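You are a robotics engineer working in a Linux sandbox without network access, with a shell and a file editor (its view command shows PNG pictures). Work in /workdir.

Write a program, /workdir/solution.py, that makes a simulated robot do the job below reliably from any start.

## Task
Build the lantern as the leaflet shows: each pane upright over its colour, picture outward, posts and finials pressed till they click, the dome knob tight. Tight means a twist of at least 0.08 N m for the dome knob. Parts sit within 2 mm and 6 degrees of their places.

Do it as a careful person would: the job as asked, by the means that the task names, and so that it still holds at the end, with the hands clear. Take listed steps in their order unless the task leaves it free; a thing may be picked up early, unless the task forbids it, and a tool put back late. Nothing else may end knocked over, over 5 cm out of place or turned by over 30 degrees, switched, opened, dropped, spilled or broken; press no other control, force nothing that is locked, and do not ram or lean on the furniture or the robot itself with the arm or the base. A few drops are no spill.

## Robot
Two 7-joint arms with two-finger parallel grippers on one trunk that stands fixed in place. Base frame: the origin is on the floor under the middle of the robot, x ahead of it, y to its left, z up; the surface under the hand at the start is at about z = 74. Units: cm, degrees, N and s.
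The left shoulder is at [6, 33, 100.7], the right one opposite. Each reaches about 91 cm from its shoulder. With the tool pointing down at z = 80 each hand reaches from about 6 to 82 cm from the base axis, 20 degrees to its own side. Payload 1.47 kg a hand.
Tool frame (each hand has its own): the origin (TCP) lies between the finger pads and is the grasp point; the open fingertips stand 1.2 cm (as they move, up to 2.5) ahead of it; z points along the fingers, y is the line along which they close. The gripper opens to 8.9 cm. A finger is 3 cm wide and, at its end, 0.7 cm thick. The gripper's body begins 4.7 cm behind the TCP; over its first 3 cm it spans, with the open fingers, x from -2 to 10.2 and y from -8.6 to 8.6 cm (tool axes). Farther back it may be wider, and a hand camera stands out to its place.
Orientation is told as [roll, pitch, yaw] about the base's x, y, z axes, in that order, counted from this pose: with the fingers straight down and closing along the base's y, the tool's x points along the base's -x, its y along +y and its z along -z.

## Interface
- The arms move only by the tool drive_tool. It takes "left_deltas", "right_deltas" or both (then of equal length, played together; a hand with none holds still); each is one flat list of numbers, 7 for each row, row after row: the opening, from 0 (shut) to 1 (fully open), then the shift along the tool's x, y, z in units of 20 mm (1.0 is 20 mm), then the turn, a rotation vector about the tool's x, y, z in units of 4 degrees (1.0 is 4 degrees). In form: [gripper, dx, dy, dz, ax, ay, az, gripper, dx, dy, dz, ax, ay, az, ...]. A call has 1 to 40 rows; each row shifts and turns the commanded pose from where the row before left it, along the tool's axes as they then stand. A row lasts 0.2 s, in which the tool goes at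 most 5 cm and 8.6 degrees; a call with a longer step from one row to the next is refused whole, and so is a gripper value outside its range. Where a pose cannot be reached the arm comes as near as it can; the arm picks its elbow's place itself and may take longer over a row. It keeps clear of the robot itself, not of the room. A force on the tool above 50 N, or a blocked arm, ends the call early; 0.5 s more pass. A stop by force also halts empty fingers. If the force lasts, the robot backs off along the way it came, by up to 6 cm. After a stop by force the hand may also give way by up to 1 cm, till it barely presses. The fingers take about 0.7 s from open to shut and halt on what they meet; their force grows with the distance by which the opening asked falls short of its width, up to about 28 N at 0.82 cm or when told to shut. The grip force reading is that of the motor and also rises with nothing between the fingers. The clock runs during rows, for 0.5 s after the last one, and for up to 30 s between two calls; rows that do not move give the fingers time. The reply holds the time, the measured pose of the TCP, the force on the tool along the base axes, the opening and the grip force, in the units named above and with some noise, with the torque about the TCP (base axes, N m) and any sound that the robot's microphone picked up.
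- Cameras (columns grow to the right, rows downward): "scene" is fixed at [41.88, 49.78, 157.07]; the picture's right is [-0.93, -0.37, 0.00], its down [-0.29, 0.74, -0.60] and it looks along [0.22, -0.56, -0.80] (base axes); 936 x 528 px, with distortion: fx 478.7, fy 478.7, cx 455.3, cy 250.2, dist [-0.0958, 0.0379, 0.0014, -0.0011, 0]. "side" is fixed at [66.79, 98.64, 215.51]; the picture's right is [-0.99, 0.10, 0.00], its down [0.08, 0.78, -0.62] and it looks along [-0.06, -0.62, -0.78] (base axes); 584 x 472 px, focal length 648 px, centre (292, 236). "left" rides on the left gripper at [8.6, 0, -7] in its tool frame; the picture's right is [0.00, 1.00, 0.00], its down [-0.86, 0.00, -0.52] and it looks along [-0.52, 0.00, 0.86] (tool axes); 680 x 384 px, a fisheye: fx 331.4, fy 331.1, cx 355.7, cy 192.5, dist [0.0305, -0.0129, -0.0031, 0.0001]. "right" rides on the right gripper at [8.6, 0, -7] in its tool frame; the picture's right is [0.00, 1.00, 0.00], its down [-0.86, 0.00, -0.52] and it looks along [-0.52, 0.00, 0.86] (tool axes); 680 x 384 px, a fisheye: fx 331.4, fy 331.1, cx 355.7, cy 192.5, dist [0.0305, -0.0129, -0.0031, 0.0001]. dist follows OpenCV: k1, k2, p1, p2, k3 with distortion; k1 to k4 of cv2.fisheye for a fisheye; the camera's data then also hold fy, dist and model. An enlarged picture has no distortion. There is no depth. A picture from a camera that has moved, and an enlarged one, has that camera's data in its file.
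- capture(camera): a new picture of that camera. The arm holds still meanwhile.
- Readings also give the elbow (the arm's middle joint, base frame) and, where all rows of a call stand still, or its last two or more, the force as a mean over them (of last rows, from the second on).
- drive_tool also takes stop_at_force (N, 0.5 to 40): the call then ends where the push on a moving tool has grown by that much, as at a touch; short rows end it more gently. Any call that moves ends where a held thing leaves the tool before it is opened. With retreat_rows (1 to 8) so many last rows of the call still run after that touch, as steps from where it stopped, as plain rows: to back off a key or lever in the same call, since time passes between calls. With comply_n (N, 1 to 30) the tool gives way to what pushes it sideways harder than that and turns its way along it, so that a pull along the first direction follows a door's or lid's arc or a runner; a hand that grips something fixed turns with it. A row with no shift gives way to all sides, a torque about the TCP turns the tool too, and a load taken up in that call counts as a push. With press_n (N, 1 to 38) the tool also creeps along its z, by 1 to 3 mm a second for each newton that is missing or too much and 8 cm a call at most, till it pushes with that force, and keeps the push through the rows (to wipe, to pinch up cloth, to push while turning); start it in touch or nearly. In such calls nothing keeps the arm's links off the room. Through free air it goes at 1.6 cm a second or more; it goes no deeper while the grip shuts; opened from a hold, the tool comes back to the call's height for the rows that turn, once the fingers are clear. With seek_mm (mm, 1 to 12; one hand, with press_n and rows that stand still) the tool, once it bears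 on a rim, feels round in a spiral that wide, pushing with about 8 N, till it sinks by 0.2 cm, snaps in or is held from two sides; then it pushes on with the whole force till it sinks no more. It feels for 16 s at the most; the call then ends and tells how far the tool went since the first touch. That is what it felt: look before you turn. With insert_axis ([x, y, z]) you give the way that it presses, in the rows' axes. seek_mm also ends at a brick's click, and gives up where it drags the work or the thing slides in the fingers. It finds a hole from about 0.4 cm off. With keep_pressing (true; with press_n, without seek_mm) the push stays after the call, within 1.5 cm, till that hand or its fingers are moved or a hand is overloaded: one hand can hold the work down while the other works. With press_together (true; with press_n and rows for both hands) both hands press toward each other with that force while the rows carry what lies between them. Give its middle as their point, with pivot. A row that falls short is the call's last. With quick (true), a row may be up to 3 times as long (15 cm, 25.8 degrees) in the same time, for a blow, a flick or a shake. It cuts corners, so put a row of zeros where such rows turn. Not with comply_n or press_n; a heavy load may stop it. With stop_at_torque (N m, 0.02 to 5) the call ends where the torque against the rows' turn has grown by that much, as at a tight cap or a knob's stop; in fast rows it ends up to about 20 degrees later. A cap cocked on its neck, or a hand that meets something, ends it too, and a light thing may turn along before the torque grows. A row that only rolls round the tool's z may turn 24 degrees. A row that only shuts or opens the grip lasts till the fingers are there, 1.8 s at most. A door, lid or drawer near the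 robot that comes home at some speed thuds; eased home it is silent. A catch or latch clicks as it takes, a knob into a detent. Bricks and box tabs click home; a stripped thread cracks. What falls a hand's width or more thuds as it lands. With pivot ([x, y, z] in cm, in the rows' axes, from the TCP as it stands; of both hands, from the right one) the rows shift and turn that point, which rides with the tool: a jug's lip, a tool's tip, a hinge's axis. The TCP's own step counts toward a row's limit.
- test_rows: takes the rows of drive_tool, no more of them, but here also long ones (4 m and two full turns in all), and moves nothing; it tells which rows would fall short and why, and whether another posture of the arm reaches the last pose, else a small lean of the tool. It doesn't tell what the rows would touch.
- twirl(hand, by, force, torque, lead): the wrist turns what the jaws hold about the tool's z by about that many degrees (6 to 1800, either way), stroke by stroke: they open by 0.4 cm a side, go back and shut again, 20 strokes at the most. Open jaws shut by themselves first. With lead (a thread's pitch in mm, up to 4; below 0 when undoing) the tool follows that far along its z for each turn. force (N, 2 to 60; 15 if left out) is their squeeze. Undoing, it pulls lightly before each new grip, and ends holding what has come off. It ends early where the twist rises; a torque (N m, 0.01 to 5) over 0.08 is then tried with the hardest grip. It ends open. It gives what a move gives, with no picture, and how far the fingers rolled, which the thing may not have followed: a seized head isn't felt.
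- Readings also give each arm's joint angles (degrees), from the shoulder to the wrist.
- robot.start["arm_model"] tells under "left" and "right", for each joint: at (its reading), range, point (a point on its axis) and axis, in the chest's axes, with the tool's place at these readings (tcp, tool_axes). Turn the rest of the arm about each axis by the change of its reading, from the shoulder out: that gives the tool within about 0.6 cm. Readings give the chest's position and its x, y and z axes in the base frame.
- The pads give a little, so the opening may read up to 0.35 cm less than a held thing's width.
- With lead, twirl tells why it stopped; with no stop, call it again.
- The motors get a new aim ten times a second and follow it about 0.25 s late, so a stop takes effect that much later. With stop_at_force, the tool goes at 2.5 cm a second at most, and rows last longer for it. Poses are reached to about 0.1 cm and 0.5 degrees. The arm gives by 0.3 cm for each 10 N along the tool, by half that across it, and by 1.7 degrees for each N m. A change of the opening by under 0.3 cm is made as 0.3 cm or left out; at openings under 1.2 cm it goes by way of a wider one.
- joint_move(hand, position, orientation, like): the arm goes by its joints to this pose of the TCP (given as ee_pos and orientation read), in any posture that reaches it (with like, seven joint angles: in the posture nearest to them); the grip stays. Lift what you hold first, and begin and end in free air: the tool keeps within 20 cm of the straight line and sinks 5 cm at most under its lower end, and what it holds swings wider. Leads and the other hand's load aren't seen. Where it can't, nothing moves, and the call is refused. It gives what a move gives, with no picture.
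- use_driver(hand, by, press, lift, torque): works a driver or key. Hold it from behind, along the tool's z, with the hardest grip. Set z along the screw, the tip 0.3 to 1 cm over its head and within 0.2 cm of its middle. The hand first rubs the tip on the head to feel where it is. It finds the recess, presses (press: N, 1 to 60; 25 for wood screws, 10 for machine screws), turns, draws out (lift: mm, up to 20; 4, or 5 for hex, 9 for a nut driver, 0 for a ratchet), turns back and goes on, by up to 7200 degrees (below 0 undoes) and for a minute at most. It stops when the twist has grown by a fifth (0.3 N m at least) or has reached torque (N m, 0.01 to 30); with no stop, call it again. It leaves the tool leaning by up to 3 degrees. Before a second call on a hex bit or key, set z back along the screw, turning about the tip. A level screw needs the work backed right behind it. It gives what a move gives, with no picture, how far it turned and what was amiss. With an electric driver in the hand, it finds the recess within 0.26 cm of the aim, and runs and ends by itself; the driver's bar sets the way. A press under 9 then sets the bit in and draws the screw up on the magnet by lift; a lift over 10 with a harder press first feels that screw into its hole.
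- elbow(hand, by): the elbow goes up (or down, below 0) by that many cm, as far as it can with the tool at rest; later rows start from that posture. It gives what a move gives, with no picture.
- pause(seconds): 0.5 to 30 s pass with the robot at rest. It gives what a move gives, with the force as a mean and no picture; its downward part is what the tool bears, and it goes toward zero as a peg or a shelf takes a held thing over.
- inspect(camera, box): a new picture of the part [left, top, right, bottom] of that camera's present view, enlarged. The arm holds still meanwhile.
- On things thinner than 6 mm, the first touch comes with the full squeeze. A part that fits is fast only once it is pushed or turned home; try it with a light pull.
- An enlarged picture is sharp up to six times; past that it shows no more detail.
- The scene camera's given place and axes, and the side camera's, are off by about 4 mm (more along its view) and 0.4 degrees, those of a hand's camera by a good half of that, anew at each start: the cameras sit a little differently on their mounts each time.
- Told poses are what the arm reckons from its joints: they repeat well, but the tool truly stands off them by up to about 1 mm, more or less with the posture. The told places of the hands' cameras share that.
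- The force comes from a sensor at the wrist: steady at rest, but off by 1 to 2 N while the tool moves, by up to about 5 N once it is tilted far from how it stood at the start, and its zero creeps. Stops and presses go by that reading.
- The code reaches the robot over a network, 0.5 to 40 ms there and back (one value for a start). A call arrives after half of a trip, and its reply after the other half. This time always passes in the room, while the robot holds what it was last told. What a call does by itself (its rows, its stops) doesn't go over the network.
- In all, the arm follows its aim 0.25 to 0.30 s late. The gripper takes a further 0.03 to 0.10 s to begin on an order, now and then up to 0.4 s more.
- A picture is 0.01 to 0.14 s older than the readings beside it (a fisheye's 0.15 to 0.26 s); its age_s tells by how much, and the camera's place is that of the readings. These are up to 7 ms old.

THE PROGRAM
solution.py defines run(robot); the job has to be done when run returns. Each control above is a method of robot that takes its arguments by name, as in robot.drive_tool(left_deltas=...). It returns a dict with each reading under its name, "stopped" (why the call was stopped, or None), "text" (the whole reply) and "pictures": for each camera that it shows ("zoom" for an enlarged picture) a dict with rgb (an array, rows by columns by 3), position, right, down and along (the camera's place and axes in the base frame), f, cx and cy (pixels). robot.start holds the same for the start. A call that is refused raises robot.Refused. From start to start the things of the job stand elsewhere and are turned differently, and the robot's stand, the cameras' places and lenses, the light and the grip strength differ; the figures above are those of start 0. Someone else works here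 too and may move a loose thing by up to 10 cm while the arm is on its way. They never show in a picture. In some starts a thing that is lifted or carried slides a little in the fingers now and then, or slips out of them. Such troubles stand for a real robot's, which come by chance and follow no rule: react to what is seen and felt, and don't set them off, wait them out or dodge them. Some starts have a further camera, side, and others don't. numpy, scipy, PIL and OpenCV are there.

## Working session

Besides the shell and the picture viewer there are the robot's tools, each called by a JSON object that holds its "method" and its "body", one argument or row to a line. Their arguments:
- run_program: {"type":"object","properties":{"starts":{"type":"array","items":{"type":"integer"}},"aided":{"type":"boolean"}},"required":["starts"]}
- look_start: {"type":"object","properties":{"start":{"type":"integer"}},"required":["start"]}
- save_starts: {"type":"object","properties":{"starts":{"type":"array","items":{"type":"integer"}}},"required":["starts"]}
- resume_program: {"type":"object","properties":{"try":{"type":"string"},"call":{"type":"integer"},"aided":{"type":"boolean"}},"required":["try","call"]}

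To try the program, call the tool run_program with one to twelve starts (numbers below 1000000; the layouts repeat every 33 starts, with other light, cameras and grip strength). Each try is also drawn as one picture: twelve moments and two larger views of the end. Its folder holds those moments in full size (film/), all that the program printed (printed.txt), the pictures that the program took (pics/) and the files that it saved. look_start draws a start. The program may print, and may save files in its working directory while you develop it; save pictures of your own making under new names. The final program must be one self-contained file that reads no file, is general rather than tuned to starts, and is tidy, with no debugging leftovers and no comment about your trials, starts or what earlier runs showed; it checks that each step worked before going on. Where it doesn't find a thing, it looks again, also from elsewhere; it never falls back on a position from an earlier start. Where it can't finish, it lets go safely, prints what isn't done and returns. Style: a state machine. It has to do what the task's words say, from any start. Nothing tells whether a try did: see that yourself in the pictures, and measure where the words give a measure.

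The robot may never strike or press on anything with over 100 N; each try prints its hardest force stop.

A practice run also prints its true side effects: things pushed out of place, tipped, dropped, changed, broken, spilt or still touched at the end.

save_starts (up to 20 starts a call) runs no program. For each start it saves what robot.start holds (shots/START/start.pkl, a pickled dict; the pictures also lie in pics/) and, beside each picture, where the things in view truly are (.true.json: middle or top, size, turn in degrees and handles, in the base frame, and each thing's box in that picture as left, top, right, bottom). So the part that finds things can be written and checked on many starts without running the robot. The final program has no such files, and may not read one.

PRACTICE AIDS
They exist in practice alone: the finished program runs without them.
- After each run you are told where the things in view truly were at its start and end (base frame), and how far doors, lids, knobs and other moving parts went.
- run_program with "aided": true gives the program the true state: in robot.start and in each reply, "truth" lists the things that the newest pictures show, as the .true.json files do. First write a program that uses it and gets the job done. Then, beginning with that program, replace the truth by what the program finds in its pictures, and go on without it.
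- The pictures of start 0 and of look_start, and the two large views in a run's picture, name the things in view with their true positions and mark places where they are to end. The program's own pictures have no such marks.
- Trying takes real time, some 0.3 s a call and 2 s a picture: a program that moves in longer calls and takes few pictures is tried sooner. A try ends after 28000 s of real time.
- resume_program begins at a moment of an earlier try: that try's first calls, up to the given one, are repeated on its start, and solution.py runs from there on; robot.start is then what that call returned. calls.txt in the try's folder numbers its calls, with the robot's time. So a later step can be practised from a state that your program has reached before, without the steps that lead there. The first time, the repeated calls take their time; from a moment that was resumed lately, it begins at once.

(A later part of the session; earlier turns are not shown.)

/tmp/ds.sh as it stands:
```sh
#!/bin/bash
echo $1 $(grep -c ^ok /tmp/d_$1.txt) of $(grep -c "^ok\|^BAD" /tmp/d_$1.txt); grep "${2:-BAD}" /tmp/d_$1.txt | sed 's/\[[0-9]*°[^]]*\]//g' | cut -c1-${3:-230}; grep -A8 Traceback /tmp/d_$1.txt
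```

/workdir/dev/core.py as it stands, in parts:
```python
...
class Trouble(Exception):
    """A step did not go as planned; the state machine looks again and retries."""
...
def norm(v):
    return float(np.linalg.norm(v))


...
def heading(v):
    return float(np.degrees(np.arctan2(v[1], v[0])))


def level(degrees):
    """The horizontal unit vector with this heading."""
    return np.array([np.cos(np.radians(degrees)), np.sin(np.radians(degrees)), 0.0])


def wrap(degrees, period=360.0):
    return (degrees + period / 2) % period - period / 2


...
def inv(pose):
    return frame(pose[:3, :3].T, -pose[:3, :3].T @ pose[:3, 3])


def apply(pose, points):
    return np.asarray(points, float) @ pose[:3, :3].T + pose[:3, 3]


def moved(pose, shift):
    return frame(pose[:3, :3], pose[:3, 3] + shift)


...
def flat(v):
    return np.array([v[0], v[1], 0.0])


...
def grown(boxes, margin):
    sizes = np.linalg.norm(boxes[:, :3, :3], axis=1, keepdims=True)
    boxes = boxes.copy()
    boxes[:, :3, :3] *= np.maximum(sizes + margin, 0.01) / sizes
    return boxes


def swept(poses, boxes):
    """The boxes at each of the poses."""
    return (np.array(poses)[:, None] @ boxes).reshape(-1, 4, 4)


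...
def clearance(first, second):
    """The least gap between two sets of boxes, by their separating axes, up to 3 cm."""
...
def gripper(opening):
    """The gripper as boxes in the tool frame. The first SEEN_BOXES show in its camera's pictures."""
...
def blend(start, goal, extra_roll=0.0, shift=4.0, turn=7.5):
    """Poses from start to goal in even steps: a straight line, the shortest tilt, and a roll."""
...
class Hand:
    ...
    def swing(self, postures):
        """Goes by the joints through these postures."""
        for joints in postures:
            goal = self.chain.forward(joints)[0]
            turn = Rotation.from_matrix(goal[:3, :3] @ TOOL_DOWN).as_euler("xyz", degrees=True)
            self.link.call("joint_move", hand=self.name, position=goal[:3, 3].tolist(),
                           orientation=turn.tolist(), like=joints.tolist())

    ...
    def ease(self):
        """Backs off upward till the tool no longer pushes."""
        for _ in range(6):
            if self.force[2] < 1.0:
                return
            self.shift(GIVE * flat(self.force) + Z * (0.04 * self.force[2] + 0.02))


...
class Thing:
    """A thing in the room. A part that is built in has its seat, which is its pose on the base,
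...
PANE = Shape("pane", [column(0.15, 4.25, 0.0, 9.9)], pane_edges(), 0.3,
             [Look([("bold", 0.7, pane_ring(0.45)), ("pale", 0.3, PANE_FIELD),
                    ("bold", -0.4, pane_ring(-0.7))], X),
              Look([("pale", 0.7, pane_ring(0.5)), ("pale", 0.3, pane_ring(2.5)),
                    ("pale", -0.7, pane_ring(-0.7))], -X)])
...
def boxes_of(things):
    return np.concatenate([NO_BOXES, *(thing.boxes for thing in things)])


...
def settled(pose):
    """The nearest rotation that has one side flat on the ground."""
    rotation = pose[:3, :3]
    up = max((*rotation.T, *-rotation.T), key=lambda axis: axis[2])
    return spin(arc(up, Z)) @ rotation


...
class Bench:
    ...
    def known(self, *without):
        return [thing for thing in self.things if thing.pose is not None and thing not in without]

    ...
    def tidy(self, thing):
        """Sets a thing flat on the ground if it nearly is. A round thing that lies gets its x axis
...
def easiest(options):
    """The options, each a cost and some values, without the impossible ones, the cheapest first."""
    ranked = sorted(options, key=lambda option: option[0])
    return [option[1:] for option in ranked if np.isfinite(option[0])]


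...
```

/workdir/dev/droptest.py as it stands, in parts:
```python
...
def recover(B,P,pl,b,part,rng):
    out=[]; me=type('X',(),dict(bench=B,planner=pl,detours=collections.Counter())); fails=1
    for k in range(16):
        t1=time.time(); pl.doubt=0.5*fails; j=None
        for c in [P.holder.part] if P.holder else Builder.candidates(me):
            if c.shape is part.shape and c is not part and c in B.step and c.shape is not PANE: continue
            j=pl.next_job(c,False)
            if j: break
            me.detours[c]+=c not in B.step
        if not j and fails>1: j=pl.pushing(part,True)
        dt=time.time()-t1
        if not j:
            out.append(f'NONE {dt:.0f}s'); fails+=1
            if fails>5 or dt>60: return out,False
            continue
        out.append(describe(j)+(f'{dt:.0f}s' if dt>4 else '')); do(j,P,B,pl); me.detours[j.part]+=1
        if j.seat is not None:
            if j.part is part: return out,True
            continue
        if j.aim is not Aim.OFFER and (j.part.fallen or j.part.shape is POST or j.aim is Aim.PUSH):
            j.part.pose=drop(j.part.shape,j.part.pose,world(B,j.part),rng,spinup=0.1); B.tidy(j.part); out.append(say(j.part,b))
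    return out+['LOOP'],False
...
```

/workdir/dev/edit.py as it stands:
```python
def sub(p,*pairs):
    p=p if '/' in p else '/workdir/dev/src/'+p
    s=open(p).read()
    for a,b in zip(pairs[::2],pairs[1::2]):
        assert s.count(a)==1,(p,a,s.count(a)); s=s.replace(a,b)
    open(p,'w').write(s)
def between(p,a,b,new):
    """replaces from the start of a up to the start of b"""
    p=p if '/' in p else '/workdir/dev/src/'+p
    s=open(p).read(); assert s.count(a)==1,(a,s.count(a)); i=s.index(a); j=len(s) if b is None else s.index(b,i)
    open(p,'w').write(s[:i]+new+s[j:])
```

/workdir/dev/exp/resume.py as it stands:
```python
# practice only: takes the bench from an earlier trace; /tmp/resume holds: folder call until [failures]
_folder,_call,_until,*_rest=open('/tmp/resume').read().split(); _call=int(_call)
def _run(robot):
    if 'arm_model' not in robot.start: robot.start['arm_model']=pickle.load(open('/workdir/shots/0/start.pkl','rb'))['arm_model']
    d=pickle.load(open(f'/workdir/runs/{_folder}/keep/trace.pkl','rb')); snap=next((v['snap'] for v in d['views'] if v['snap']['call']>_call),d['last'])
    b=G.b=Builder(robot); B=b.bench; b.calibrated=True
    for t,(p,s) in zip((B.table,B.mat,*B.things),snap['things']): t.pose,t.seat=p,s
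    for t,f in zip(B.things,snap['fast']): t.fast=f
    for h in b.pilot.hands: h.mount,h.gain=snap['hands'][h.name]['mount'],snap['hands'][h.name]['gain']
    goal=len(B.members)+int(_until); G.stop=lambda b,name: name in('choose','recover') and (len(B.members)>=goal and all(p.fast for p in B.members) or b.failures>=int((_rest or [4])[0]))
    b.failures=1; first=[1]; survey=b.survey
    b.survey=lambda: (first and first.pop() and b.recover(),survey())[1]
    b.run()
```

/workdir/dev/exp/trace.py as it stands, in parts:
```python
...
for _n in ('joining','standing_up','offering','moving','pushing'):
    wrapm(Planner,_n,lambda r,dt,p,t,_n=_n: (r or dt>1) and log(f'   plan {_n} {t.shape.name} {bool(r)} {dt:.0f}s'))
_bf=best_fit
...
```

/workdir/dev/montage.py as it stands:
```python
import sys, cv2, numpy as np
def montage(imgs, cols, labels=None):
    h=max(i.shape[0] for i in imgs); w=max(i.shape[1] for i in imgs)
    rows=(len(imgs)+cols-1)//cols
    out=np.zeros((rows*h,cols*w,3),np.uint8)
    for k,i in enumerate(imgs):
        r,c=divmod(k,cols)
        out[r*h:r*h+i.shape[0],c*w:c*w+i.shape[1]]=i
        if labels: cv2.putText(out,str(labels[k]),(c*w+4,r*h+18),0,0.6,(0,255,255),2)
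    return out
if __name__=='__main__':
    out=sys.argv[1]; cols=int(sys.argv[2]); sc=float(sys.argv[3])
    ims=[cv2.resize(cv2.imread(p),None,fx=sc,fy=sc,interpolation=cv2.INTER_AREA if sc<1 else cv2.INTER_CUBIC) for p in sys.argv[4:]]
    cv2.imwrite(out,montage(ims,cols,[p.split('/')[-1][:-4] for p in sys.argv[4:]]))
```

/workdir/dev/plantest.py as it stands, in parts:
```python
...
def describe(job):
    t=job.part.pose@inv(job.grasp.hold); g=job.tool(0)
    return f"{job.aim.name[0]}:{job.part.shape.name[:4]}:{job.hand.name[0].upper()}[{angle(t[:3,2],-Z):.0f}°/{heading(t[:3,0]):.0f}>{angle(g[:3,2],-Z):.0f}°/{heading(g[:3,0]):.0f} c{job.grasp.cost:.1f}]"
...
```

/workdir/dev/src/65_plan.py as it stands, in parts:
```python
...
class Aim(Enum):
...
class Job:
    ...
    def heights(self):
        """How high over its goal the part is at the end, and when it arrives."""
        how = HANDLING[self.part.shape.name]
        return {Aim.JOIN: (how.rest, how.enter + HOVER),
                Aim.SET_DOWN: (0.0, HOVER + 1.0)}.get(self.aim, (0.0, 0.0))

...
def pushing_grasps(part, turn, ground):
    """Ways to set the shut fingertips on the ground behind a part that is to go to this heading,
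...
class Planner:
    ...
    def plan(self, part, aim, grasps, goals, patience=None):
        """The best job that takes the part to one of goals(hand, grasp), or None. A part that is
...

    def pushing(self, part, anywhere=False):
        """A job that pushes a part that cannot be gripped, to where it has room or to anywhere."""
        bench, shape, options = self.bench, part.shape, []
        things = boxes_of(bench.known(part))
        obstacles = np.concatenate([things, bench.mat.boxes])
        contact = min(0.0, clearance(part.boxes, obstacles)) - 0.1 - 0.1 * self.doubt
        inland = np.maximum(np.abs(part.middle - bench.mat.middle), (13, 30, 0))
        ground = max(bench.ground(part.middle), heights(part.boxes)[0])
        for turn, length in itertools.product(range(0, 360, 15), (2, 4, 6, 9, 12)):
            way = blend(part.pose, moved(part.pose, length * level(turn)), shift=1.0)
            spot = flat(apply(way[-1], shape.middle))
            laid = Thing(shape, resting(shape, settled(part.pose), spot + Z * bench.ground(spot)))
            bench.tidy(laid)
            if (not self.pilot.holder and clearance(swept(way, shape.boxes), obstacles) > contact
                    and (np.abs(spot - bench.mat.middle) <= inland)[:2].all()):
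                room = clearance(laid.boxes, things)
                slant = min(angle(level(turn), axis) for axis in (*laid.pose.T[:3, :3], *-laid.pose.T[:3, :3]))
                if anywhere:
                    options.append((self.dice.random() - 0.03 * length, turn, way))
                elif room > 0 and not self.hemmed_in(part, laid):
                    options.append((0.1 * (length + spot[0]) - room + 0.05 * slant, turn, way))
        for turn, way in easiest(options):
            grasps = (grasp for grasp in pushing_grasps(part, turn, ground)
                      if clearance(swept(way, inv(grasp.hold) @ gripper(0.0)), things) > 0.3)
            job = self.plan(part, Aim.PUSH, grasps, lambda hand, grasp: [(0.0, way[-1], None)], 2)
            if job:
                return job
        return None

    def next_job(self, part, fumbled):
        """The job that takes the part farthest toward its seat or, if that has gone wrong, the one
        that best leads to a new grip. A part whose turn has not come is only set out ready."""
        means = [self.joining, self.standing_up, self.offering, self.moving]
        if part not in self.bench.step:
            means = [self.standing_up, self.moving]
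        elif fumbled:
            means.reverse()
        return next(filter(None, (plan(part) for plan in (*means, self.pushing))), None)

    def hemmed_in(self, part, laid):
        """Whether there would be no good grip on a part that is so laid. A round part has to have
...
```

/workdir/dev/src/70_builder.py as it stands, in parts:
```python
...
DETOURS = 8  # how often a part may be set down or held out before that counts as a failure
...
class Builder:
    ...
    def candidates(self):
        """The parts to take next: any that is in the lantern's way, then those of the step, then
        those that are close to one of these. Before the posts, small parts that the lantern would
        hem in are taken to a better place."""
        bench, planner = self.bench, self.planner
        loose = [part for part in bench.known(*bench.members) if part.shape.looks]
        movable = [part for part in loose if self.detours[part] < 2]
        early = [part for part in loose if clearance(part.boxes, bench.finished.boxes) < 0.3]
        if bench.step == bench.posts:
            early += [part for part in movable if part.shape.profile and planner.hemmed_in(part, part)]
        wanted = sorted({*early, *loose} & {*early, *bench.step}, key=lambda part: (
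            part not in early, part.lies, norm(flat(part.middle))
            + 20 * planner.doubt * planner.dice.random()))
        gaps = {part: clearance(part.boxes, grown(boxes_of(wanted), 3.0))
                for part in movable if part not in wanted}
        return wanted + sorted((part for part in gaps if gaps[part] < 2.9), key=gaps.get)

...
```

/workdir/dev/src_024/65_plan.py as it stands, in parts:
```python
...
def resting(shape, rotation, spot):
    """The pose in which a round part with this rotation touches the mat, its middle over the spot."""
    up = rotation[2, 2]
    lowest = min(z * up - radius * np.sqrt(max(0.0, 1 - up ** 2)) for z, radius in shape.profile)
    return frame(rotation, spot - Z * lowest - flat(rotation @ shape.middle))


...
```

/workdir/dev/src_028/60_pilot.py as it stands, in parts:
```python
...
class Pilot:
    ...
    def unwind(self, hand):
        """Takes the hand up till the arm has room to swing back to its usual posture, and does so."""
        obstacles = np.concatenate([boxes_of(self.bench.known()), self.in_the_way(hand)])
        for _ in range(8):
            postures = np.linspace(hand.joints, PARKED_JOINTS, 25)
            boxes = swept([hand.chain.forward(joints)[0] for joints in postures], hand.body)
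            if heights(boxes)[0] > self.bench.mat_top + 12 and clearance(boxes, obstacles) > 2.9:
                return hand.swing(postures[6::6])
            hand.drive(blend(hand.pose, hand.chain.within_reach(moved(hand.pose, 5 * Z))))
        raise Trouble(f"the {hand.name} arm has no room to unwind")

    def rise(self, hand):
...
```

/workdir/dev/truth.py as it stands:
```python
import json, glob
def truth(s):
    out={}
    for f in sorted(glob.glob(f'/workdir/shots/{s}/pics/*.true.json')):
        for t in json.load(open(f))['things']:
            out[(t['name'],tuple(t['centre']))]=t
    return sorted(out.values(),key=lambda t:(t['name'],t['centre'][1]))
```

```bash
cd /workdir; sed -i 's/lambda r,dt,p,t,_n=_n:/lambda r,dt,p,t,_n=_n,**k:/' dev/exp/trace.py; grep -v "test:\|view \|x7\|follow\|guess\|fly\|fit \|feel" runs/030_start409/keep/log.txt | cut -c1-150 | sed -n 4,70p; cat dev/off.py | sed -n 30,70p; sed -n 6,54p dev/plantest.py
```

```text
  41  693.7    survey missing [] 9s
  41  693.7      mat [61.6, -4.0, 74.4] t0 h0 | base [64.1, -3.9, 75.7] t0 h0 | roof [59.6, -35.5, 75.9] t0 h2 | leafle [95.1, -11.0, 87.7] t0 h8 | po
  41  693.7 CHOOSE [82s]
  47  712.5    found pane [69.26 12.37 80.32] tilt 4 heading 1 4.8s
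  48  712.5    plan moving pane True 4s
  48  712.5 PICK [108s] pane left SET_DOWN [53.1 13.4 75.6] cost 0.0 lean 0 w 0.3
  54  734.2    grip 0.00 -> 0.27 [ 0.5 -0.3  0.2]
  55  736.2 SET_DOWN [128s]
  81  768.6    short left [ 0.1  -0.08  0.29] [-95. -44. 105. 112.  50.  66.  79.] [ 0.5 -0.3  1.7] t: 768.6 left_ee_pos: [53.34, 13.59, 85.67] left_o
  93  783.6    short left [ 0.13 -0.09  0.3 ] [-95. -44. 105. 112.  50.  66.  79.] [ 0.2 -0.1  1.2] t: 783.6 left_ee_pos: [53.28, 13.33, 85.62] left_o
 128  826.1    grip 1.90 -> 1.87 [0.1 0.2 0.3]
 129  828.5 CHOOSE [280s]
 136  841.1    found pane [53.13 13.34 80.36] tilt 1 heading -5 4.2s
 137  841.1    plan joining pane True 3s
 137  841.1 PICK [298s] pane left JOIN [68.8 -3.9 76.7] cost 3.6 lean 30 w 0.3
 144  859.2    grip 0.00 -> 0.27 [-0.6 -0.4  0.5]
 145  861.2 JOIN [314s]
 208  945.2    grip 1.90 -> 1.87 [-0.1  0.4  0.5]
 209  947.6 VERIFY [484s]
 210  947.6 CHOOSE [485s]
 217  960.9    found pane [64.65 11.44 76.16] tilt 90 heading 90 7.8s
 218  960.9    plan moving pane True 6s
 218  960.9 PICK [514s] pane left SET_DOWN [53.1 13.4 75.6] cost 0.0 lean 0 w 0.3
 226  990.4    grip 0.00 -> 0.27 [ 0.4 -0.3  0.1]
 227  992.3 SET_DOWN [531s]
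 257 1032.8    grip 1.90 -> 1.87 [ 0.3 -0.1  0.3]
 258 1035.2 CHOOSE [595s]
 264 1044.2    found pane [64.62 11.5  76.19] tilt 90 heading 91 7.0s
 264 1044.2 !! TROUBLE the pane is not to be seen or not to be gripped
 264 1044.2 RECOVER [611s]
 268 1059.8 SURVEY [621s]
 292 1106.5    survey missing [] 3s
 292 1106.5      mat [61.5, -4.0, 74.4] t0 h0 | base [64.1, -4.0, 75.6] t0 h0 | roof [59.6, -35.5, 75.9] t0 h2 | leafle [95.1, -11.0, 87.7] t0 h8 | po
 292 1106.5 CHOOSE [668s]
 298 1119.0    found pane [64.62 11.5  76.21] tilt 90 heading 91 6.0s
 298 1119.0 !! TROUBLE the pane is not to be seen or not to be gripped
 298 1119.0 RECOVER [687s]
 307 1143.9    SWING left [-15. -48.  -0. 133.  24.  87. 107.] [ 33.6  30.2 113.6]
 309 1146.7 SURVEY [706s]
 333 1193.3    survey missing [] 2s
 333 1193.3      mat [61.5, -4.0, 74.4] t0 h0 | base [64.1, -3.9, 75.7] t0 h0 | roof [59.5, -35.5, 75.9] t0 h3 | leafle [95.1, -11.0, 87.7] t0 h8 | po
 333 1193.3 CHOOSE [751s]
 339 1205.4    found pane [64.62 11.52 76.18] tilt 90 heading 91 5.1s
 340 1205.4 Traceback (most recent call last):
  File "solution.py", line 2552, in run
    try: _run(robot)
         ~~~~^^^^^^^
  File "solution.py", line 2569, in _run
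    b.run()
    ~~~~~^^
  File "solution.py", line 2120, in run
    state = getattr(self, state.name.lower())()
  File "solution.py", line 2544, in g
    try: return f(b)
                ~^^^
  File "solution.py", line 2179, in choose
    self.job = part in bench.step and planner.pushing(part, anywhere=True)
                                      ~~~~~~~~~~~~~~~^^^^^^^^^^^^^^^^^^^^^
  File "solution.py", line 2489, in g
    t=time.time(); r=f(*a,**k); after(r,time.time()-t,*a,**k); return r
                                ~~~~~^^^^^^^^^^^^^^^^^^^^^^^^
TypeError: <lambda>() got an unexpected keyword argument 'anywhere'

    for g in np.arange(np.ceil(a[0]/grid)*grid,a[1],grid): im[::3,min(im.shape[1]-1,int((g-a[0])*ppc))]=(255,255,0) if abs(g)>1e-6 else (255,0,255)
    for g in np.arange(np.ceil(b[0]/grid)*grid,b[1],grid): im[min(im.shape[0]-1,int((g-b[0])*ppc)),::3]=(255,255,0) if abs(g)>1e-6 else (255,0,255)
    return im
class Trace:
    def __init__(s,folder):
        s.folder=folder; d=pickle.load(open(f'{folder}/keep/trace.pkl','rb')); s.views=d['views']; s.last=d['last']; s.index={}
        for f in sorted(glob.glob(f'{folder}/pics/*.json')):
            if f.endswith('.true.json'): continue
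            j=json.load(open(f)); s.index.setdefault(s.key(j),[]).append(f[:-5]+'.png')
        s.hands={n:FH(n,np.eye(4)) for n in('left','right')}
    def key(s,j): return (j['f'],j['cx'],j['cy'],j.get('age_s'),*np.round(j['position'],2))
    def bench(s,snap):
        if isinstance(snap,int): snap=s.views[snap]['snap']
        B=Bench()
        for t,(p,seat) in zip((B.table,B.mat,*B.things),snap['things']): t.pose,t.seat=None if p is None else rigid(p),seat
        for n,h in snap['hands'].items():
            H=s.hands[n]; H.pose,H.width,H.mount,H.gain,H.hold=h['pose'],h['width'],h['mount'],h['gain'],h['hold']; H.part=None if h['part'] is None else B.things[h['part']]
        j=snap['job']; B.part=j and B.things[j['part']]; B.job=j
        return B
    def view(s,i):
        v=s.views[i]; h=v['snap']['hands'][v['hand']]; H=s.hands[v['hand']]; keep=H.pose,H.width,H.part
        H.pose,H.width=h['pose'],h['width']; H.part=None if h['part'] is None else Thing(Bench().things[h['part']].shape,h['pose']@h['hold'])
        pic={**v['data'],'rgb':cv2.imread(s.index[s.key(v['data'])][0])[:,:,::-1].copy()}
        if 'model' not in pic:
            j=v['snap']['job']; focal=v.get('focal') or FINEST*norm(apply(h['pose'],LENS[:3,3])-apply(v['snap']['things'][2+j['part']][0],(0,0,1))) if j else 1e9
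            pic=reduced(pic,focal)
        w=View(pic,H); H.pose,H.width,H.part=keep
        return w

def spy(out):
    """records the supports of refine calls"""
    import core
    if not hasattr(core,'_refine'): core._refine=core.refine
    def r(things,views,*a,**k):
        x=core._refine(things,views,*a,**k); out.append((things[0].shape.name,len(views),round(x,2))); return x
    core.refine=r
def joins(T): return [i for i,v in enumerate(T.views[:-1]) if v['snap']['state']=='join' and v['hand']==v['snap']['job']['hand'] and T.views[i+1]['hand']!=v['hand']]
def replay_join(T,i):
    B=T.bench(i); own,other=T.view(i),T.view(i+1); h=own.hand; other.fingers=h.pose@gripper(h.width); before=B.part.pose; out=[]; spy(out)
    try: B.fit_held(h,B.align(own,other))
    except Trouble as e: out.append(str(e))
class Fake:
    class Refused(Exception): pass
    def __init__(s,n):
        s.start=pickle.load(open(f'/workdir/shots/{n}/start.pkl','rb')); s.r=dict(s.start); s.hands={}; s.tests=0; s.swings=0
    def capture(s,camera): return s.r
    def walk(s,kw):
        (k,rows),=[(k,v) for k,v in kw.items() if k.endswith('deltas')]
        h=s.hands[k[:-7]]; p=h.pose; q=h.joints; worst=0; ok=True
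        for r in np.reshape(rows,(-1,7)):
            goal=p@frame(spin(r[4:]*4),r[1:4]*2)
            for g in blend(p,goal,shift=8,turn=20):
                q2=h.chain.solve(g,q)
                if q2 is None: ok=False
                else: q=q2
                if abs(q[6])>195: ok=False
            p=goal
        return h,p,q,r[0],ok
    def drive_tool(s,**kw):
        h,p,q,o,ok=s.walk(kw)
        s.r=dict(s.r); n=h.name
        s.r[n+'_ee_pos']=p[:3,3]; s.r[n+'_orientation']=Rotation.from_matrix(p[:3,:3]@TOOL_DOWN).as_euler('xyz',degrees=True); s.r[n+'_joint angles']=q
        s.r[n+'_finger_gap']=o*8.9; s.r['stopped']=None
        return s.r
    def joint_move(s,hand,position,orientation,like):
        h=s.hands[hand]; p=frame(Rotation.from_euler('xyz',orientation,degrees=True).as_matrix()@TOOL_DOWN,position); q=h.chain.solve(p,np.array(like,float))
        s.r=dict(s.r); s.r[hand+'_ee_pos']=position; s.r[hand+'_orientation']=orientation; s.r[hand+'_joint angles']=q; s.swings+=1; return s.r
    def test_rows(s,**kw):
        s.tests+=1
        return {'text':'ok' if s.walk(kw)[-1] else 'fall short'}
def LEAF(n,b):
    for t in truth(n):
        if 'leaflet' in t['name']: return t['centre'][0]-8.9-b[0]
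    return 23 if n in (11,16,5,15,23,3,25,26,30) else 17
def setup(n):
    F=Fake(n); link=Link(F); B=Bench(); P=Pilot(link,B); F.hands={h.name:h for h in P.hands}
    T=truth(n); g=[t for t in T if t['name']=='green pane'][0]['centre']; b=np.array([round(g[0]+11.2),round(g[1]-16.3),74.8])
    B.base.pose=turned(0,b); B.mat.pose=turned(0,b+[-2.5,0,-0.8]); B.leaflet.pose=turned(0,b+[LEAF(n,b),0,-0.8])
    B.racks[0].pose=turned(0,b+[10,-21.5,0]); B.racks[1].pose=turned(0,b+[-11,21.5,0]); B.racks[2].pose=turned(0,b+[5,21.5,0])
    posts=iter(B.posts); fin=iter(B.finials); rng=np.random.default_rng(n)
    for t in T:
        c=np.array(t['centre']); nm=t['name']
        if nm=='grooved post': next(posts).pose=turned(0,(*c[:2],76.3))
        elif nm.endswith('pane'): B.panes[nm.split()[0]].pose=turned(180,(*c[:2],75.4))
        elif nm=='lantern roof': B.roof.pose=turned(t['yaw'],(*c[:2],74.8))
        elif nm in('corner finial','dome knob','battery tea light'):
            th={'d':B.knob,'b':B.tea_light}.get(nm[0]) or next(fin)
            R=spin(Z*(t['yaw']+rng.choice([0,90,180,270])))@spin(Y*t['tilt'])
            th.pose=frame(R,c-R@Z*t['size'][2]/2); B.tidy(th)
    return F,link,B,P,Planner(P,B),b
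```

```bash
cd /workdir; python3 - <<'E'
import sys; sys.path.insert(0,'dev')
from edit import *
between('65_plan.py','    def pushing(self','    def next_job(','''    def pushing(self, part, anywhere=False):
        """A job that pushes a part that cannot be gripped, to where it has room or to anywhere."""
        bench, shape, options = self.bench, part.shape, []
        things = boxes_of(bench.known(part))
        obstacles = np.concatenate([things, bench.mat.boxes])
        contact = min(0.0, clearance(part.boxes, obstacles)) - 0.1 - 0.1 * self.doubt
        inland = np.maximum(np.abs(part.middle - bench.mat.middle), (13, 33.5, 0))
        ground, rotation = max(bench.ground(part.middle), heights(part.boxes)[0]), settled(part.pose)
        for turn in range(0, 360, 15) if not self.pilot.holder else ():
            slant = abs(wrap(turn - heading(rotation[:, 1]), 90)) * (not shape.profile)
            for length in (2, 4, 6, 9, 12, 15, 18, 20, 22, 24):
                way = blend(part.pose, moved(part.pose, length * level(turn)), shift=1.0)
                spot = flat(apply(way[-1], shape.middle))
                if (clearance(swept(way, shape.boxes), obstacles) < contact
                        or (np.abs(spot - bench.mat.middle) > inland)[:2].any()):
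                    break
                laid = Thing(shape, resting(shape, rotation, spot + Z * bench.ground(spot)))
                bench.tidy(laid)
                room = clearance(laid.boxes, things)
                if anywhere:
                    options.append((self.dice.random() + (room < 0), turn, way))
                elif room > 0 and not self.hemmed_in(part, laid):
                    options.append((0.1 * (length + spot[0]) - room + 0.05 * slant, turn, way))
                    if room > 2.9:
                        break
        for turn, way in easiest(options):
            grasps = (grasp for grasp in pushing_grasps(part, turn, ground)
                      if clearance(swept(way, inv(grasp.hold) @ gripper(0.0)), things) > 0.3)
            job = self.plan(part, Aim.PUSH, grasps, lambda hand, grasp: [(0.0, way[-1], None)], 2)
            if job:
                return job
        return None

''')
sub('70_builder.py','''        movable = [part for part in loose if self.detours[part] < 2]
''','''        movable = [part for part in loose if self.detours[part] < 2
                   and (part.shape.profile or part.fallen or self.failures > 3)]
''','''grown(boxes_of(wanted), 3.0))''','''grown(boxes_of(wanted), planner.doubt))''')
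sub('dev/droptest.py','pl.doubt=0.5*fails;','pl.doubt=0.5*fails; me.failures=fails;','''        out.append(describe(j)+''','''        if j.aim is Aim.PUSH and j.part.shape is PANE and norm((j.grasp.hold@[0,0,4.95,1])[:2])<3.5:
            for w in blend(j.part.pose,j.goal,shift=0.25):
                if clearance(resting(PANE,settled(w),flat(apply(w,PANE.middle))+Z*74.8)@PANE.boxes,boxes_of(B.known(j.part)))>0: j.goal=w; out.append('top'); break
        if me.detours[j.part]>=DETOURS: fails+=1
        out.append(describe(j)+''','if fails>5 or','if fails>8 or','range(16)','range(20)')
E
python3 dev/build.py; time /tmp/dt.sh pane 100; /tmp/ds.sh pane "BAD\|P:\|NONE" 400
```

```text
pane 95 of 100
ok  pane 13 L29 [64 -4] m9 [9.4, -13.2, 1.6] t90 h180 n0 | NONE 2s O:pane:R J:pane:L
ok  pane 18 L29 [64 -4] m7 [-2.7, 10.0, 1.1] t90 h-1 n166 | S:fini:L top P:pane:L [-2.7, 10.6, 0.2] t90 h-1 n180 NONE 3s NONE 3s NONE 3s P:pane:L [-4.6, 11.1, 0.2] t90 h-1 n180 S:fini:L P:pane:R [-3.2, 12.5, 0.2] t90 h-1 n180 O:pane:L J:pane:R
ok  pane 19 L19 [64  1] m7 [-9.1, 3.6, 2.1] t90 h-68 n29 | S:fini:L top P:pane:L [-11.9, 0.7, 0.2] t90 h-70 n0 O:pane:R J:pane:L
BAD pane 30 L3 [54  1] m7 [3.1, 10.1, 1.8] t90 h0 n156 | J:pane:L P:fini:R [-0.6, 16.5, 1.0] t0 h168 S:fini:L NONE 2s P:pane:L [1.1, 10.1, 1.8] t89 h-0 n157 top P:pane:L [-2.8, 11.5, 0.2] t90 h0 n180 NONE 3s NONE 3s NONE 4s P:pane:L [-2.7, 7.6, 0.2] t90 h-0 n180 S:fini:R P:pane:R5s [-3.3, 5.7, 0.2] t90 h0 n180 P:pane:L4s [-4.3, 4.0, 0.2] t90 h-0 n180 P:pane:L7s [-2.8, 2.6, 0.2] t90 h-0 n180 NONE 1
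ok  pane 49 L1 [64  6] m7 [-8.4, 11.5, 1.8] t90 h87 n24 | S:fini:L NONE 2s S:fini:L top P:pane:L [-4.0, 14.2, 0.2] t90 h88 n0 P:pane:R [-3.4, 16.2, 0.2] t90 h88 n0 P:pane:L [-3.4, 18.2, 0.2] t90 h88 n0 P:pane:L [-2.4, 19.9, 0.2] t90 h88 n0 P:pane:L [-2.4, 25.9, 0.2] t90 h88 n0 P:pane:L [-2.4, 27.9, 0.2] t90 h88 n0 P:pane:L [-2.4, 15.9, 0.2] t90 h88 n0 P:pane:L [-3.5, 19.8, 0.2] t90 h88 n0 P:pane:L
BAD pane 61 L13 [64 -4] m7 [10.3, 0.4, 1.1] t80 h134 n14 | NONE 2s NONE 2s NONE 2s NONE 2s NONE 2s NONE 2s NONE 3s NONE 3s
BAD pane 70 L21 [59 -9] m7 [10.3, -0.1, 1.1] t80 h-141 n14 | NONE 2s P:pane:R [10.3, 2.0, 1.1] t80 h-140 n14 P:pane:R [10.2, 0.2, 1.1] t80 h-139 n14 P:pane:R [9.8, -1.8, 1.2] t80 h-140 n14 P:pane:R [9.8, 0.2, 1.2] t80 h-140 n14 P:pane:R [9.8, -1.8, 1.2] t80 h-140 n14 P:pane:R [9.5, 0.2, 1.3] t78 h-139 n14 P:pane:R [10.2, -1.7, 1.1] t80 h-139 n14 P:pane:R [10.2, 0.3, 1.1] t80 h-139 n14 P:pane:L [10
BAD pane 81 L1 [64  6] m7 [11.5, -1.1, 0.2] t90 h175 n0 | NONE 2s NONE 2s NONE 2s NONE 8s NONE 8s NONE 9s NONE 9s NONE 9s
BAD pane 85 L23 [64 -9] m7 [-4.4, 12.6, 1.5] t73 h111 n163 | TROUBLE the left arm has no room to unwind
ok  pane 90 L21 [59 -9] m7 [-5.8, 6.3, 5.1] t7 h9 n96 | NONE 4s P:pane:R5s [-6.9, 4.4, 4.9] t11 h-17 n101 O:pane:L J:pane:R
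ok  pane 92 L14 [54 11] m9 [-15.4, 5.2, 1.1] t90 h-13 n13 | J:pane:L NONE 4s P:pane:R4s [-13.7, 6.1, 0.2] t90 h-13 n0 O:pane:R J:pane:L
ok  pane 93 L31 [59 -9] m9 [-11.4, 4.8, 0.4] t88 h62 n177 | S:fini:L NONE 4s P:pane:R4s [-12.8, 3.4, 0.2] t90 h62 n180 O:pane:L J:pane:R
ok  pane 99 L31 [59 -9] m9 [-10.0, -7.3, 1.1] t90 h-94 n14 | J:pane:L S:dome:R P:pane:R [-9.9, -13.3, 0.2] t90 h-94 n0 O:pane:L J:pane:R
real	4m57.942s
user	9m33.528s
sys	0m0.635s
```

```bash
cd /workdir; grep -v "test:\|view \|x7\|follow\|guess\|fly" runs/030_start409/keep/log.txt | cut -c1-130 | awk '$1>=55 && $1<=210' | grep -v "fit base"
```

```text
  55  736.2 SET_DOWN [128s]
  59  739.8    fit pane x2 support 0.65 [-0.09 -0.06 -0.23] [ 0.   1.5 -0.1]
  59  739.8    fit pane x2 support 0.65 [-0.09 -0.06 -0.23] [ 0.   1.5 -0.1]
  59  739.8    fit pane x2 support 0.65 [-0.09 -0.06 -0.23] [ 0.   1.5 -0.1]
  68  752.6    feel 1.10 left 0.76 z 85.67 force [-1.  -0.8  6.4] aside [ 0.05 -0.03] calls 5
  80  767.5    feel 1.10 left 0.75 z 85.67 force [-1.  -0.5  6.7] aside [ 0.11 -0.02] calls 5
  81  768.6    short left [ 0.1  -0.08  0.29] [-95. -44. 105. 112.  50.  66.  79.] [ 0.5 -0.3  1.7] t: 768.6 left_ee_pos: [53.34, 
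  92  782.4    feel 1.10 left 0.74 z 85.64 force [-1.  -0.7  6.6] aside [ 0.04 -0.03] calls 5
  93  783.6    short left [ 0.13 -0.09  0.3 ] [-95. -44. 105. 112.  50.  66.  79.] [ 0.2 -0.1  1.2] t: 783.6 left_ee_pos: [53.28, 
 101  793.2    feel 1.10 left 0.73 z 85.65 force [-0.8 -1.   5.1] aside [ 0.04 -0.04] calls 5
 117  812.8    feel 1.10 left -0.04 z 84.96 force [ 0.2 -0.1  0.1] aside [-0.01 -0.09] calls 9
 126  823.4    feel 1.23 left 0.34 z 84.07 force [-0.7 -0.3  4. ] aside [0.03 0.02] calls 9
 128  826.1    grip 1.90 -> 1.87 [0.1 0.2 0.3]
 129  828.5 CHOOSE [280s]
 136  841.1    found pane [53.13 13.34 80.36] tilt 1 heading -5 4.2s
 137  841.1    plan joining pane True 3s
 137  841.1 PICK [298s] pane left JOIN [68.8 -3.9 76.7] cost 3.6 lean 30 w 0.3
 139  850.2    fit pane x1 support 0.61 [ 0.06 -0.05 -0.  ] [-0.   0.3 -0. ]
 144  859.2    grip 0.00 -> 0.27 [-0.6 -0.4  0.5]
 145  861.2 JOIN [314s]
 149  869.4    fit pane x2 support 0.49 [-0.15 -0.09 -0.04] [ 0.5 -0.4  0.2]
 149  869.4    fit pane x2 support 0.51 [-0.15 -0.1  -0.04] [ 0.5 -0.3  0.2]
 149  869.4    fit pane x2 support 0.50 [-0.14 -0.09 -0.03] [ 0.5 -0.5  0.2]
 152  872.3    fit pane x2 support 0.50 [ 0.   -0.01  0.01] [-0.  -0.1  0. ]
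 152  872.3    fit pane x2 support 0.50 [ 0.   -0.01  0.01] [-0.  -0.2  0. ]
 152  872.3    fit pane x2 support 0.50 [ 0.03 -0.    0.02] [-0.  -0.5 -0. ]
 162  885.7    feel 1.10 left 0.65 z 95.71 force [-0.7 -0.2  5. ] aside [0.   0.04] calls 6
 176  903.0    feel 1.10 left 0.68 z 95.71 force [-0.5 -1.6  5.2] aside [-0.06 -0.03] calls 6
 192  922.6    feel 1.10 left -0.03 z 95.01 force [0.  0.1 0.4] aside [-0.03  0.01] calls 9
 198  933.0    feel 8.60 left -0.03 z 86.38 force [-0.2  0.5  0.2] aside [0.02 0.04] calls 6
 204  940.1    feel 1.32 left 0.87 z 85.93 force [-1.4  1.   4.6] aside [0.04 0.01] calls 6
 208  945.2    grip 1.90 -> 1.87 [-0.1  0.4  0.5]
 209  947.6 VERIFY [484s]
 210  947.6    fit pane x1 support 0.82 [0.   0.02 0.01] [ 0.  -0.   0.1]
 210  947.6 CHOOSE [485s]
```

```bash
cd /workdir; python3 - <<'E'
import sys; sys.path.insert(0,'dev')
from edit import *
sub('60_pilot.py','''        raise Trouble(f"the {hand.name} arm has no room to unwind")
''','','''        """Takes the hand up till the arm has room to swing back to its usual posture, and does so."""''','''        """Takes the hand up and, once the arm has room for it, swings it to its usual posture."""''','''        for _ in range(8):
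            postures''','''        for _ in range(6):
            postures''','''                return hand.swing(postures[6::6])
''','''                hand.swing(postures[6::6])
                return
''')
E
python3 dev/build.py dev/exp/trace.py dev/exp/resume.py; python3 dev/droptest.py pane 85, | sed 's/\[[0-9]*°[^]]*\]//g' | cut -c1-400; echo "027_start411 509 2 5" > /tmp/resume
```

```text
ok  pane 85 L23 [64 -9] m7 [-4.4, 12.6, 1.5] t73 h111 n163 | S:pane:L J:pane:R S:pane:R [-13.5, -15.1, 0.2] t90 h-68 n180 O:pane:L J:pane:R
1 of 1
```

{"method": "resume_program", "body": {
  "try": "027_start411",
  "call": 509
}}

```text
start 411: the program ran to its end; ended at 1317 s after 205 calls; force stops 0; side effects: none; picture: runs/031_start411/film.png
truly, at the start (base frame, cm): battery tea light middle [47.8, 0.2, 76.6], turned -64.0 degrees; blue pane middle [68.8, 12.3, 80.3], turned -90.0 degrees; green pane middle [52.8, 12.3, 80.3], turned -90.0 degrees; yellow pane middle [68.8, 22.7, 80.3], turned -90.0 degrees; red pane middle [52.8, 22.7, 80.3], turned -90.0 degrees; lantern roof middle [62.0, -30.2, 77.6], turned -90.0 degrees; grooved post middle [74.0, -17.7, 80.8], turned -90.0 degrees; grooved post middle [74.0, -22.9, 80.8], turned -90.0 degrees; grooved post middle [74.0, -28.1, 80.8], turned -90.0 degrees; grooved post middle [74.0, -33.3, 80.8], turned -90.0 degrees; corner finial middle [75.5, -6.0, 75.7], turned -30.0 degrees; corner finial middle [54.9, -10.4, 75.7], turned 98.0 degrees; corner finial middle [47.4, -30.4, 75.7], turned 105.0 degrees; corner finial middle [49.9, -9.8, 75.7], turned -21.0 degrees; dome knob middle [58.6, -20.1, 76.2], turned -82.0 degrees; post rack middle [74.0, -25.5, 75.5], turned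 -90.0 degrees
truly, at the end (base frame, cm): battery tea light middle [64.0, -4.1, 77.6], turned 78.0 degrees; blue pane middle [53.1, 12.6, 80.3], turned -90.0 degrees; green pane middle [65.2, -2.8, 78.8], turned -147.0 degrees; yellow pane middle [68.8, 22.7, 80.3], turned -90.0 degrees; red pane middle [52.7, 22.7, 80.3], turned -90.0 degrees; lantern roof middle [62.0, -30.2, 77.6], turned -90.0 degrees; grooved post middle [68.7, 0.7, 81.3], turned 180.0 degrees; grooved post middle [68.7, -8.7, 81.3], turned 0.0 degrees; grooved post middle [59.3, 0.7, 81.3], turned 0.0 degrees; grooved post middle [59.3, -8.7, 81.3], turned 0.0 degrees; corner finial middle [64.3, -18.9, 75.7], turned -91.0 degrees; corner finial middle [50.4, -3.7, 76.2], turned 138.0 degrees; corner finial middle [47.4, -30.4, 75.7], turned 105.0 degrees; corner finial middle [49.9, -9.8, 75.7], turned -21.0 degrees; dome knob middle [58.6, -20.1, 76.2], turned -82.0 degrees; front pane rack middle [52.9, 17.5, 75.9], turned -90.0 degrees
survey: the pane is not to be seen
choose: the pane is not where it was
pick: the pane is not where it was
pick: the pane is not where it was
[205 calls, 40 views, 1301s real, t=1317]
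```

```bash
cd /workdir; grep -v "test:\|x7\|follow\|fly\|feel\|guess mat" runs/031_start411/keep/log.txt | cut -c1-130 | awk '{ if ($3=="view") {printf "v%s ", $4} else print }' | head -120
```

```text
   2  869.6 RECOVER [827s]
  16  891.8    SWING left [-15. -48.   0. 133.  24.  87. 107.] [ 33.6  30.2 113.6]
  18  894.5 SURVEY [844s]
v0 v1 v2 v3 v4 v5 v6   43  947.9      guess pane n4 0.28 [52.8 14.3 80.6] t0
  43  947.9      guess pane n1 0.30 [63.3  0.5 81.8] t6
  43  947.9      guess pane n1 0.31 [63.6 -2.5 77.9] t85
  43  947.9      guess pane n2 0.28 [61.3 -4.1 78.7] t83
  43  947.9      guess pane n2 0.29 [80.2  0.8 76.1] t93
  43  947.9      guess pane n2 0.32 [ 81.8 -11.3  75. ] t90
  43  947.9      guess pane n2 0.34 [81.9  0.2 74.2] t93
  43  947.9      guess pane n2 0.30 [81.5  1.  74.5] t95
  43  947.9    survey missing ['pane'] 16s
  43  947.9      mat [61.6, -4.0, 74.3] t0 h0 | base [64.1, -4.0, 75.7] t0 h-0 | roof [62.0, -30.2, 76.3] t1 h0 | leafle [97.8, -5
  43  947.9 !! TROUBLE the pane is not to be seen
  43  947.9 RECOVER [908s]
  47  971.4 SURVEY [924s]
v7 v8 v9 v10 v11 v12 v13   72 1025.3      guess pane n4 0.25 [52.9 14.5 80.7] t3
  72 1025.3      guess pane n1 0.32 [63.3  0.4 82.1] t12
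  72 1025.3      guess pane n2 0.31 [65.  -3.6 77.8] t77
  72 1025.3      guess pane n1 0.28 [62.2 -3.1 78.9] t112
  72 1025.3      guess pane n3 0.24 [66.2 15.6 90.3] t135
  72 1025.3      guess pane n2 0.27 [76.9 -0.5 80.1] t88
  72 1025.3      guess pane n2 0.35 [81.8 -0.9 74.3] t91
  72 1025.3      guess pane n2 0.27 [ 81.6 -14.4  75.5] t84
  72 1025.3      guess pane n2 0.31 [81.3  1.5 74.6] t92
  72 1025.3    survey missing ['pane'] 17s
  72 1025.3      mat [61.6, -4.0, 74.3] t0 h0 | base [64.0, -4.0, 75.7] t0 h-0 | roof [62.0, -30.1, 76.3] t1 h0 | leafle [97.8, -5
  72 1025.3 CHOOSE [987s]
v14 v15   78 1052.3      guess pane n1 0.59 [68.8 12.4 80.4] t2
  78 1052.3      guess pane n8 0.24 [69.3 13.2 80.4] t6
  78 1052.3      guess pane n1 0.00 [68.8 -4.  81.6] t0
  78 1052.3      guess pane n2 0.28 [68.7 12.4 80.5] t78
  78 1052.3      guess pane n2 0.17 [77.8 15.6 80.9] t84
  78 1052.3      guess pane n2 0.09 [77.5  8.  82. ] t110
  78 1052.3      guess pane n2 0.28 [77.8  6.  80.6] t91
  78 1052.3    found pane [68.83 12.36 80.41] tilt 2 heading 176 5.4s
  79 1052.3    plan moving pane True 3s
  79 1052.3 PICK [1016s] pane left SET_DOWN [52.9 13.3 75.7] cost 0.0 lean 0 w 0.3
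v16   81 1061.3    fit pane x1 support 0.71 [ 0.07  0.05 -0.05] [ 0.7 -0.1  0.3]
  84 1068.0    grip 0.00 -> 0.28 [-0.4 -0.2  0.4]
  85 1069.9 SET_DOWN [1027s]
v17 v18   89 1073.5    fit pane x2 support 0.65 [-0.64 -0.06  0.24] [-0.1  0.4 -0.3]
  89 1073.5    fit pane x2 support 0.65 [-0.64 -0.06  0.25] [-0.1  0.4 -0.3]
  89 1073.5    fit pane x2 support 0.64 [-0.64 -0.06  0.24] [-0.1  0.4 -0.3]
 114 1104.2    grip 1.90 -> 1.88 [-0.2 -0.2  0.1]
 115 1106.5 CHOOSE [1078s]
v19 v20  121 1114.5      guess pane n1 0.36 [53.3 14.  80. ] t2
 121 1114.5      guess pane n8 0.40 [53.2 12.7 80.6] t4
 121 1114.5      guess pane n1 0.00 [68.8 -4.  81.6] t0
 121 1114.5      guess pane n2 0.37 [42.2 16.3 81.2] t94
 121 1114.5      guess pane n2 0.31 [42.2 19.1 81.4] t98
 121 1114.5      guess pane n2 0.21 [45.8  6.5 87.7] t52
 121 1114.5      guess pane n2 0.33 [48.3 16.1 85.5] t165
 121 1114.5 !! TROUBLE the pane is not where it was
 121 1114.5 RECOVER [1089s]
 125 1125.5 SURVEY [1096s]
v21 v22 v23  141 1158.7    SWING right [-15. -48.   0. 133.  24.  87. 107.] [ 33.6 -30.2 113.6]
v24 v25 v26 v27  156 1186.5      guess pane n8 0.58 [53.2 12.6 80.5] t4
 156 1186.5      guess pane n4 0.20 [69.1 14.4 80.4] t2
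 156 1186.5      guess pane n1 0.40 [68.7 -3.5 81.7] t3
 156 1186.5      guess pane n2 0.29 [62.6 -2.7 78.6] t68
 156 1186.5      guess pane n2 0.25 [61.1 -3.3 79.7] t72
 156 1186.5      guess pane n4 0.32 [81.6  1.  74.5] t86
 156 1186.5      guess pane n4 0.34 [75.2 -9.9 78.8] t34
 156 1186.5      guess pane n2 0.31 [81.7  1.2 74.3] t85
 156 1186.5      guess pane n4 0.32 [81.5  0.5 74.7] t86
 156 1186.5    survey missing ['pane'] 16s
 156 1186.5      mat [61.6, -4.0, 74.3] t0 h0 | base [64.0, -4.0, 75.7] t0 h-0 | roof [62.0, -30.1, 76.3] t2 h0 | leafle [97.8, -5
 156 1186.5 CHOOSE [1164s]
v28 v29  162 1210.6      guess pane n1 0.54 [53.1 12.6 80.3] t4
 162 1210.6      guess pane n8 0.45 [53.1 12.7 80.5] t4
 162 1210.6      guess pane n1 0.00 [68.8 -4.  81.6] t0
 162 1210.6      guess pane n4 0.15 [56.9 11.7 90.7] t133
 162 1210.6      guess pane n2 0.32 [44.1 16.1 82.9] t87
 162 1210.6      guess pane n4 0.36 [48.6 15.6 85.7] t164
 162 1210.6      guess pane n2 0.09 [44.1 -0.2 82.2] t162
 162 1210.6      guess pane n2 0.36 [48.6 15.6 85.7] t164
 162 1210.6    found pane [53.13 12.63 80.32] tilt 4 heading 3 5.5s
 163 1210.6    plan joining pane True 4s
 163 1210.6 PICK [1191s] pane left JOIN [68.8 -4.  76.7] cost 3.6 lean 30 w 0.3
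v30  165 1224.0    fit pane x1 support 0.30 [-0.41 -0.39 -0.01] [-1.6  0.1  6.1]
 165 1224.0 !! TROUBLE the pane is not where it was
 165 1224.0 RECOVER [1197s]
 170 1236.3 SURVEY [1205s]
v31 v32 v33 v34 v35 v36  196 1280.2    fit base x6 support 0.66 [ 0.02 -0.    0.01] [-0.1  0.2  0. ]
 196 1280.2    fit roof x6 support 0.81 [-0.01  0.   -0.04] [ 0.2  0.1 -0.1]
 196 1280.2    fit post rack x6 support 0.48 [-0.    0.04  0.03] [-0.   0.2 -0.4]
 196 1280.2    fit pane rack x6 support 0.78 [ 0.02 -0.07 -0.05] [ 0.1 -0.2 -0.1]
 196 1280.2    fit pane rack x6 support 0.76 [ 0.04  0.01 -0.05] [-0.4  0.2 -0.1]
 196 1280.2    fit pane x6 support 0.57 [0.53 0.4  0.04] [ 2.1 -0.1 -6.5]
 196 1280.2    fit pane x6 support 0.59 [ 0.11  0.02 -0.02] [ 0.6 -0.6  0.2]
 196 1280.2    fit pane x6 support 0.64 [ 0.01 -0.03  0.04] [0.2 0.1 0.3]
 196 1280.2    fit dome knob x6 support 0.79 [ 0.02  0.01 -0.03] [ 0.4 -1.   1.6]
 196 1280.2    fit finial x6 support 0.80 [ 0.02  0.04 -0.01] [ 0.7 -0.2  1.6]
 196 1280.2    fit finial x6 support 0.82 [0.01 0.02 0.21] [-0.4 -1.3  1.1]
 196 1280.2    fit finial x6 support 0.83 [0.01 0.04 0.05] [-0.1  0.8  1.4]
 196 1280.2    fit finial x6 support 0.82 [ 0.03  0.04 -0.03] [ 0.2 -1.1 -0.4]
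 196 1280.2      guess pane n4 0.21 [69.7 13.3 80.4] t11
 196 1280.2      guess pane n1 0.31 [63.4  0.6 81.8] t9
 196 1280.2      guess pane n2 0.28 [62.4 -2.8 78.6] t108
 196 1280.2      guess pane n2 0.29 [62.6 -2.8 78.4] t105
 196 1280.2      guess pane n4 0.33 [81.7 -0.6 74.6] t92
 196 1280.2      guess pane n2 0.33 [82.  -0.2 74.3] t92
 196 1280.2      guess pane n4 0.31 [81.6 -1.1 74.9] t94
 196 1280.2      guess pane n2 0.32 [ 81.7 -11.4  75.3] t91
 196 1280.2    survey missing ['pane'] 16s
 196 1280.2      mat [61.6, -4.0, 74.3] t0 h0 | base [64.1, -4.0, 75.7] t0 h-0 | roof [62.0, -30.1, 76.3] t2 h0 | leafle [97.8, -5
 196 1280.2 CHOOSE [1266s]
v37 v38  202 1303.5      guess pane n1 0.55 [53.1 12.6 80.3] t4
 202 1303.5      guess pane n8 0.52 [53.1 12.7 80.4] t4
 202 1303.5      guess pane n1 0.00 [68.8 -4.  81.6] t0
 202 1303.5      guess pane n10 0.21 [55.4 10.6 89.9] t69
 202 1303.5      guess pane n4 0.37 [47.6 16.4 84.9] t90
 202 1303.5      guess pane n2 0.13 [46.2 17.1 83.5] t24
 202 1303.5      guess pane n2 0.15 [43.5 -2.7 82.2] t3
 202 1303.5      guess pane n4 0.35 [42.2 15.2 81.3] t82
 202 1303.5    found pane [53.13 12.63 80.34] tilt 4 heading 3 5.3s
 203 1303.5    plan joining pane True 4s
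 203 1303.5 PICK [1295s] pane left JOIN [68.8 -4.  76.7] cost 3.6 lean 30 w 0.3
v39  205 1316.7    fit pane x1 support 0.32 [-0.4  -0.62 -0.02] [ 2.4 -0.1  5.6]
```

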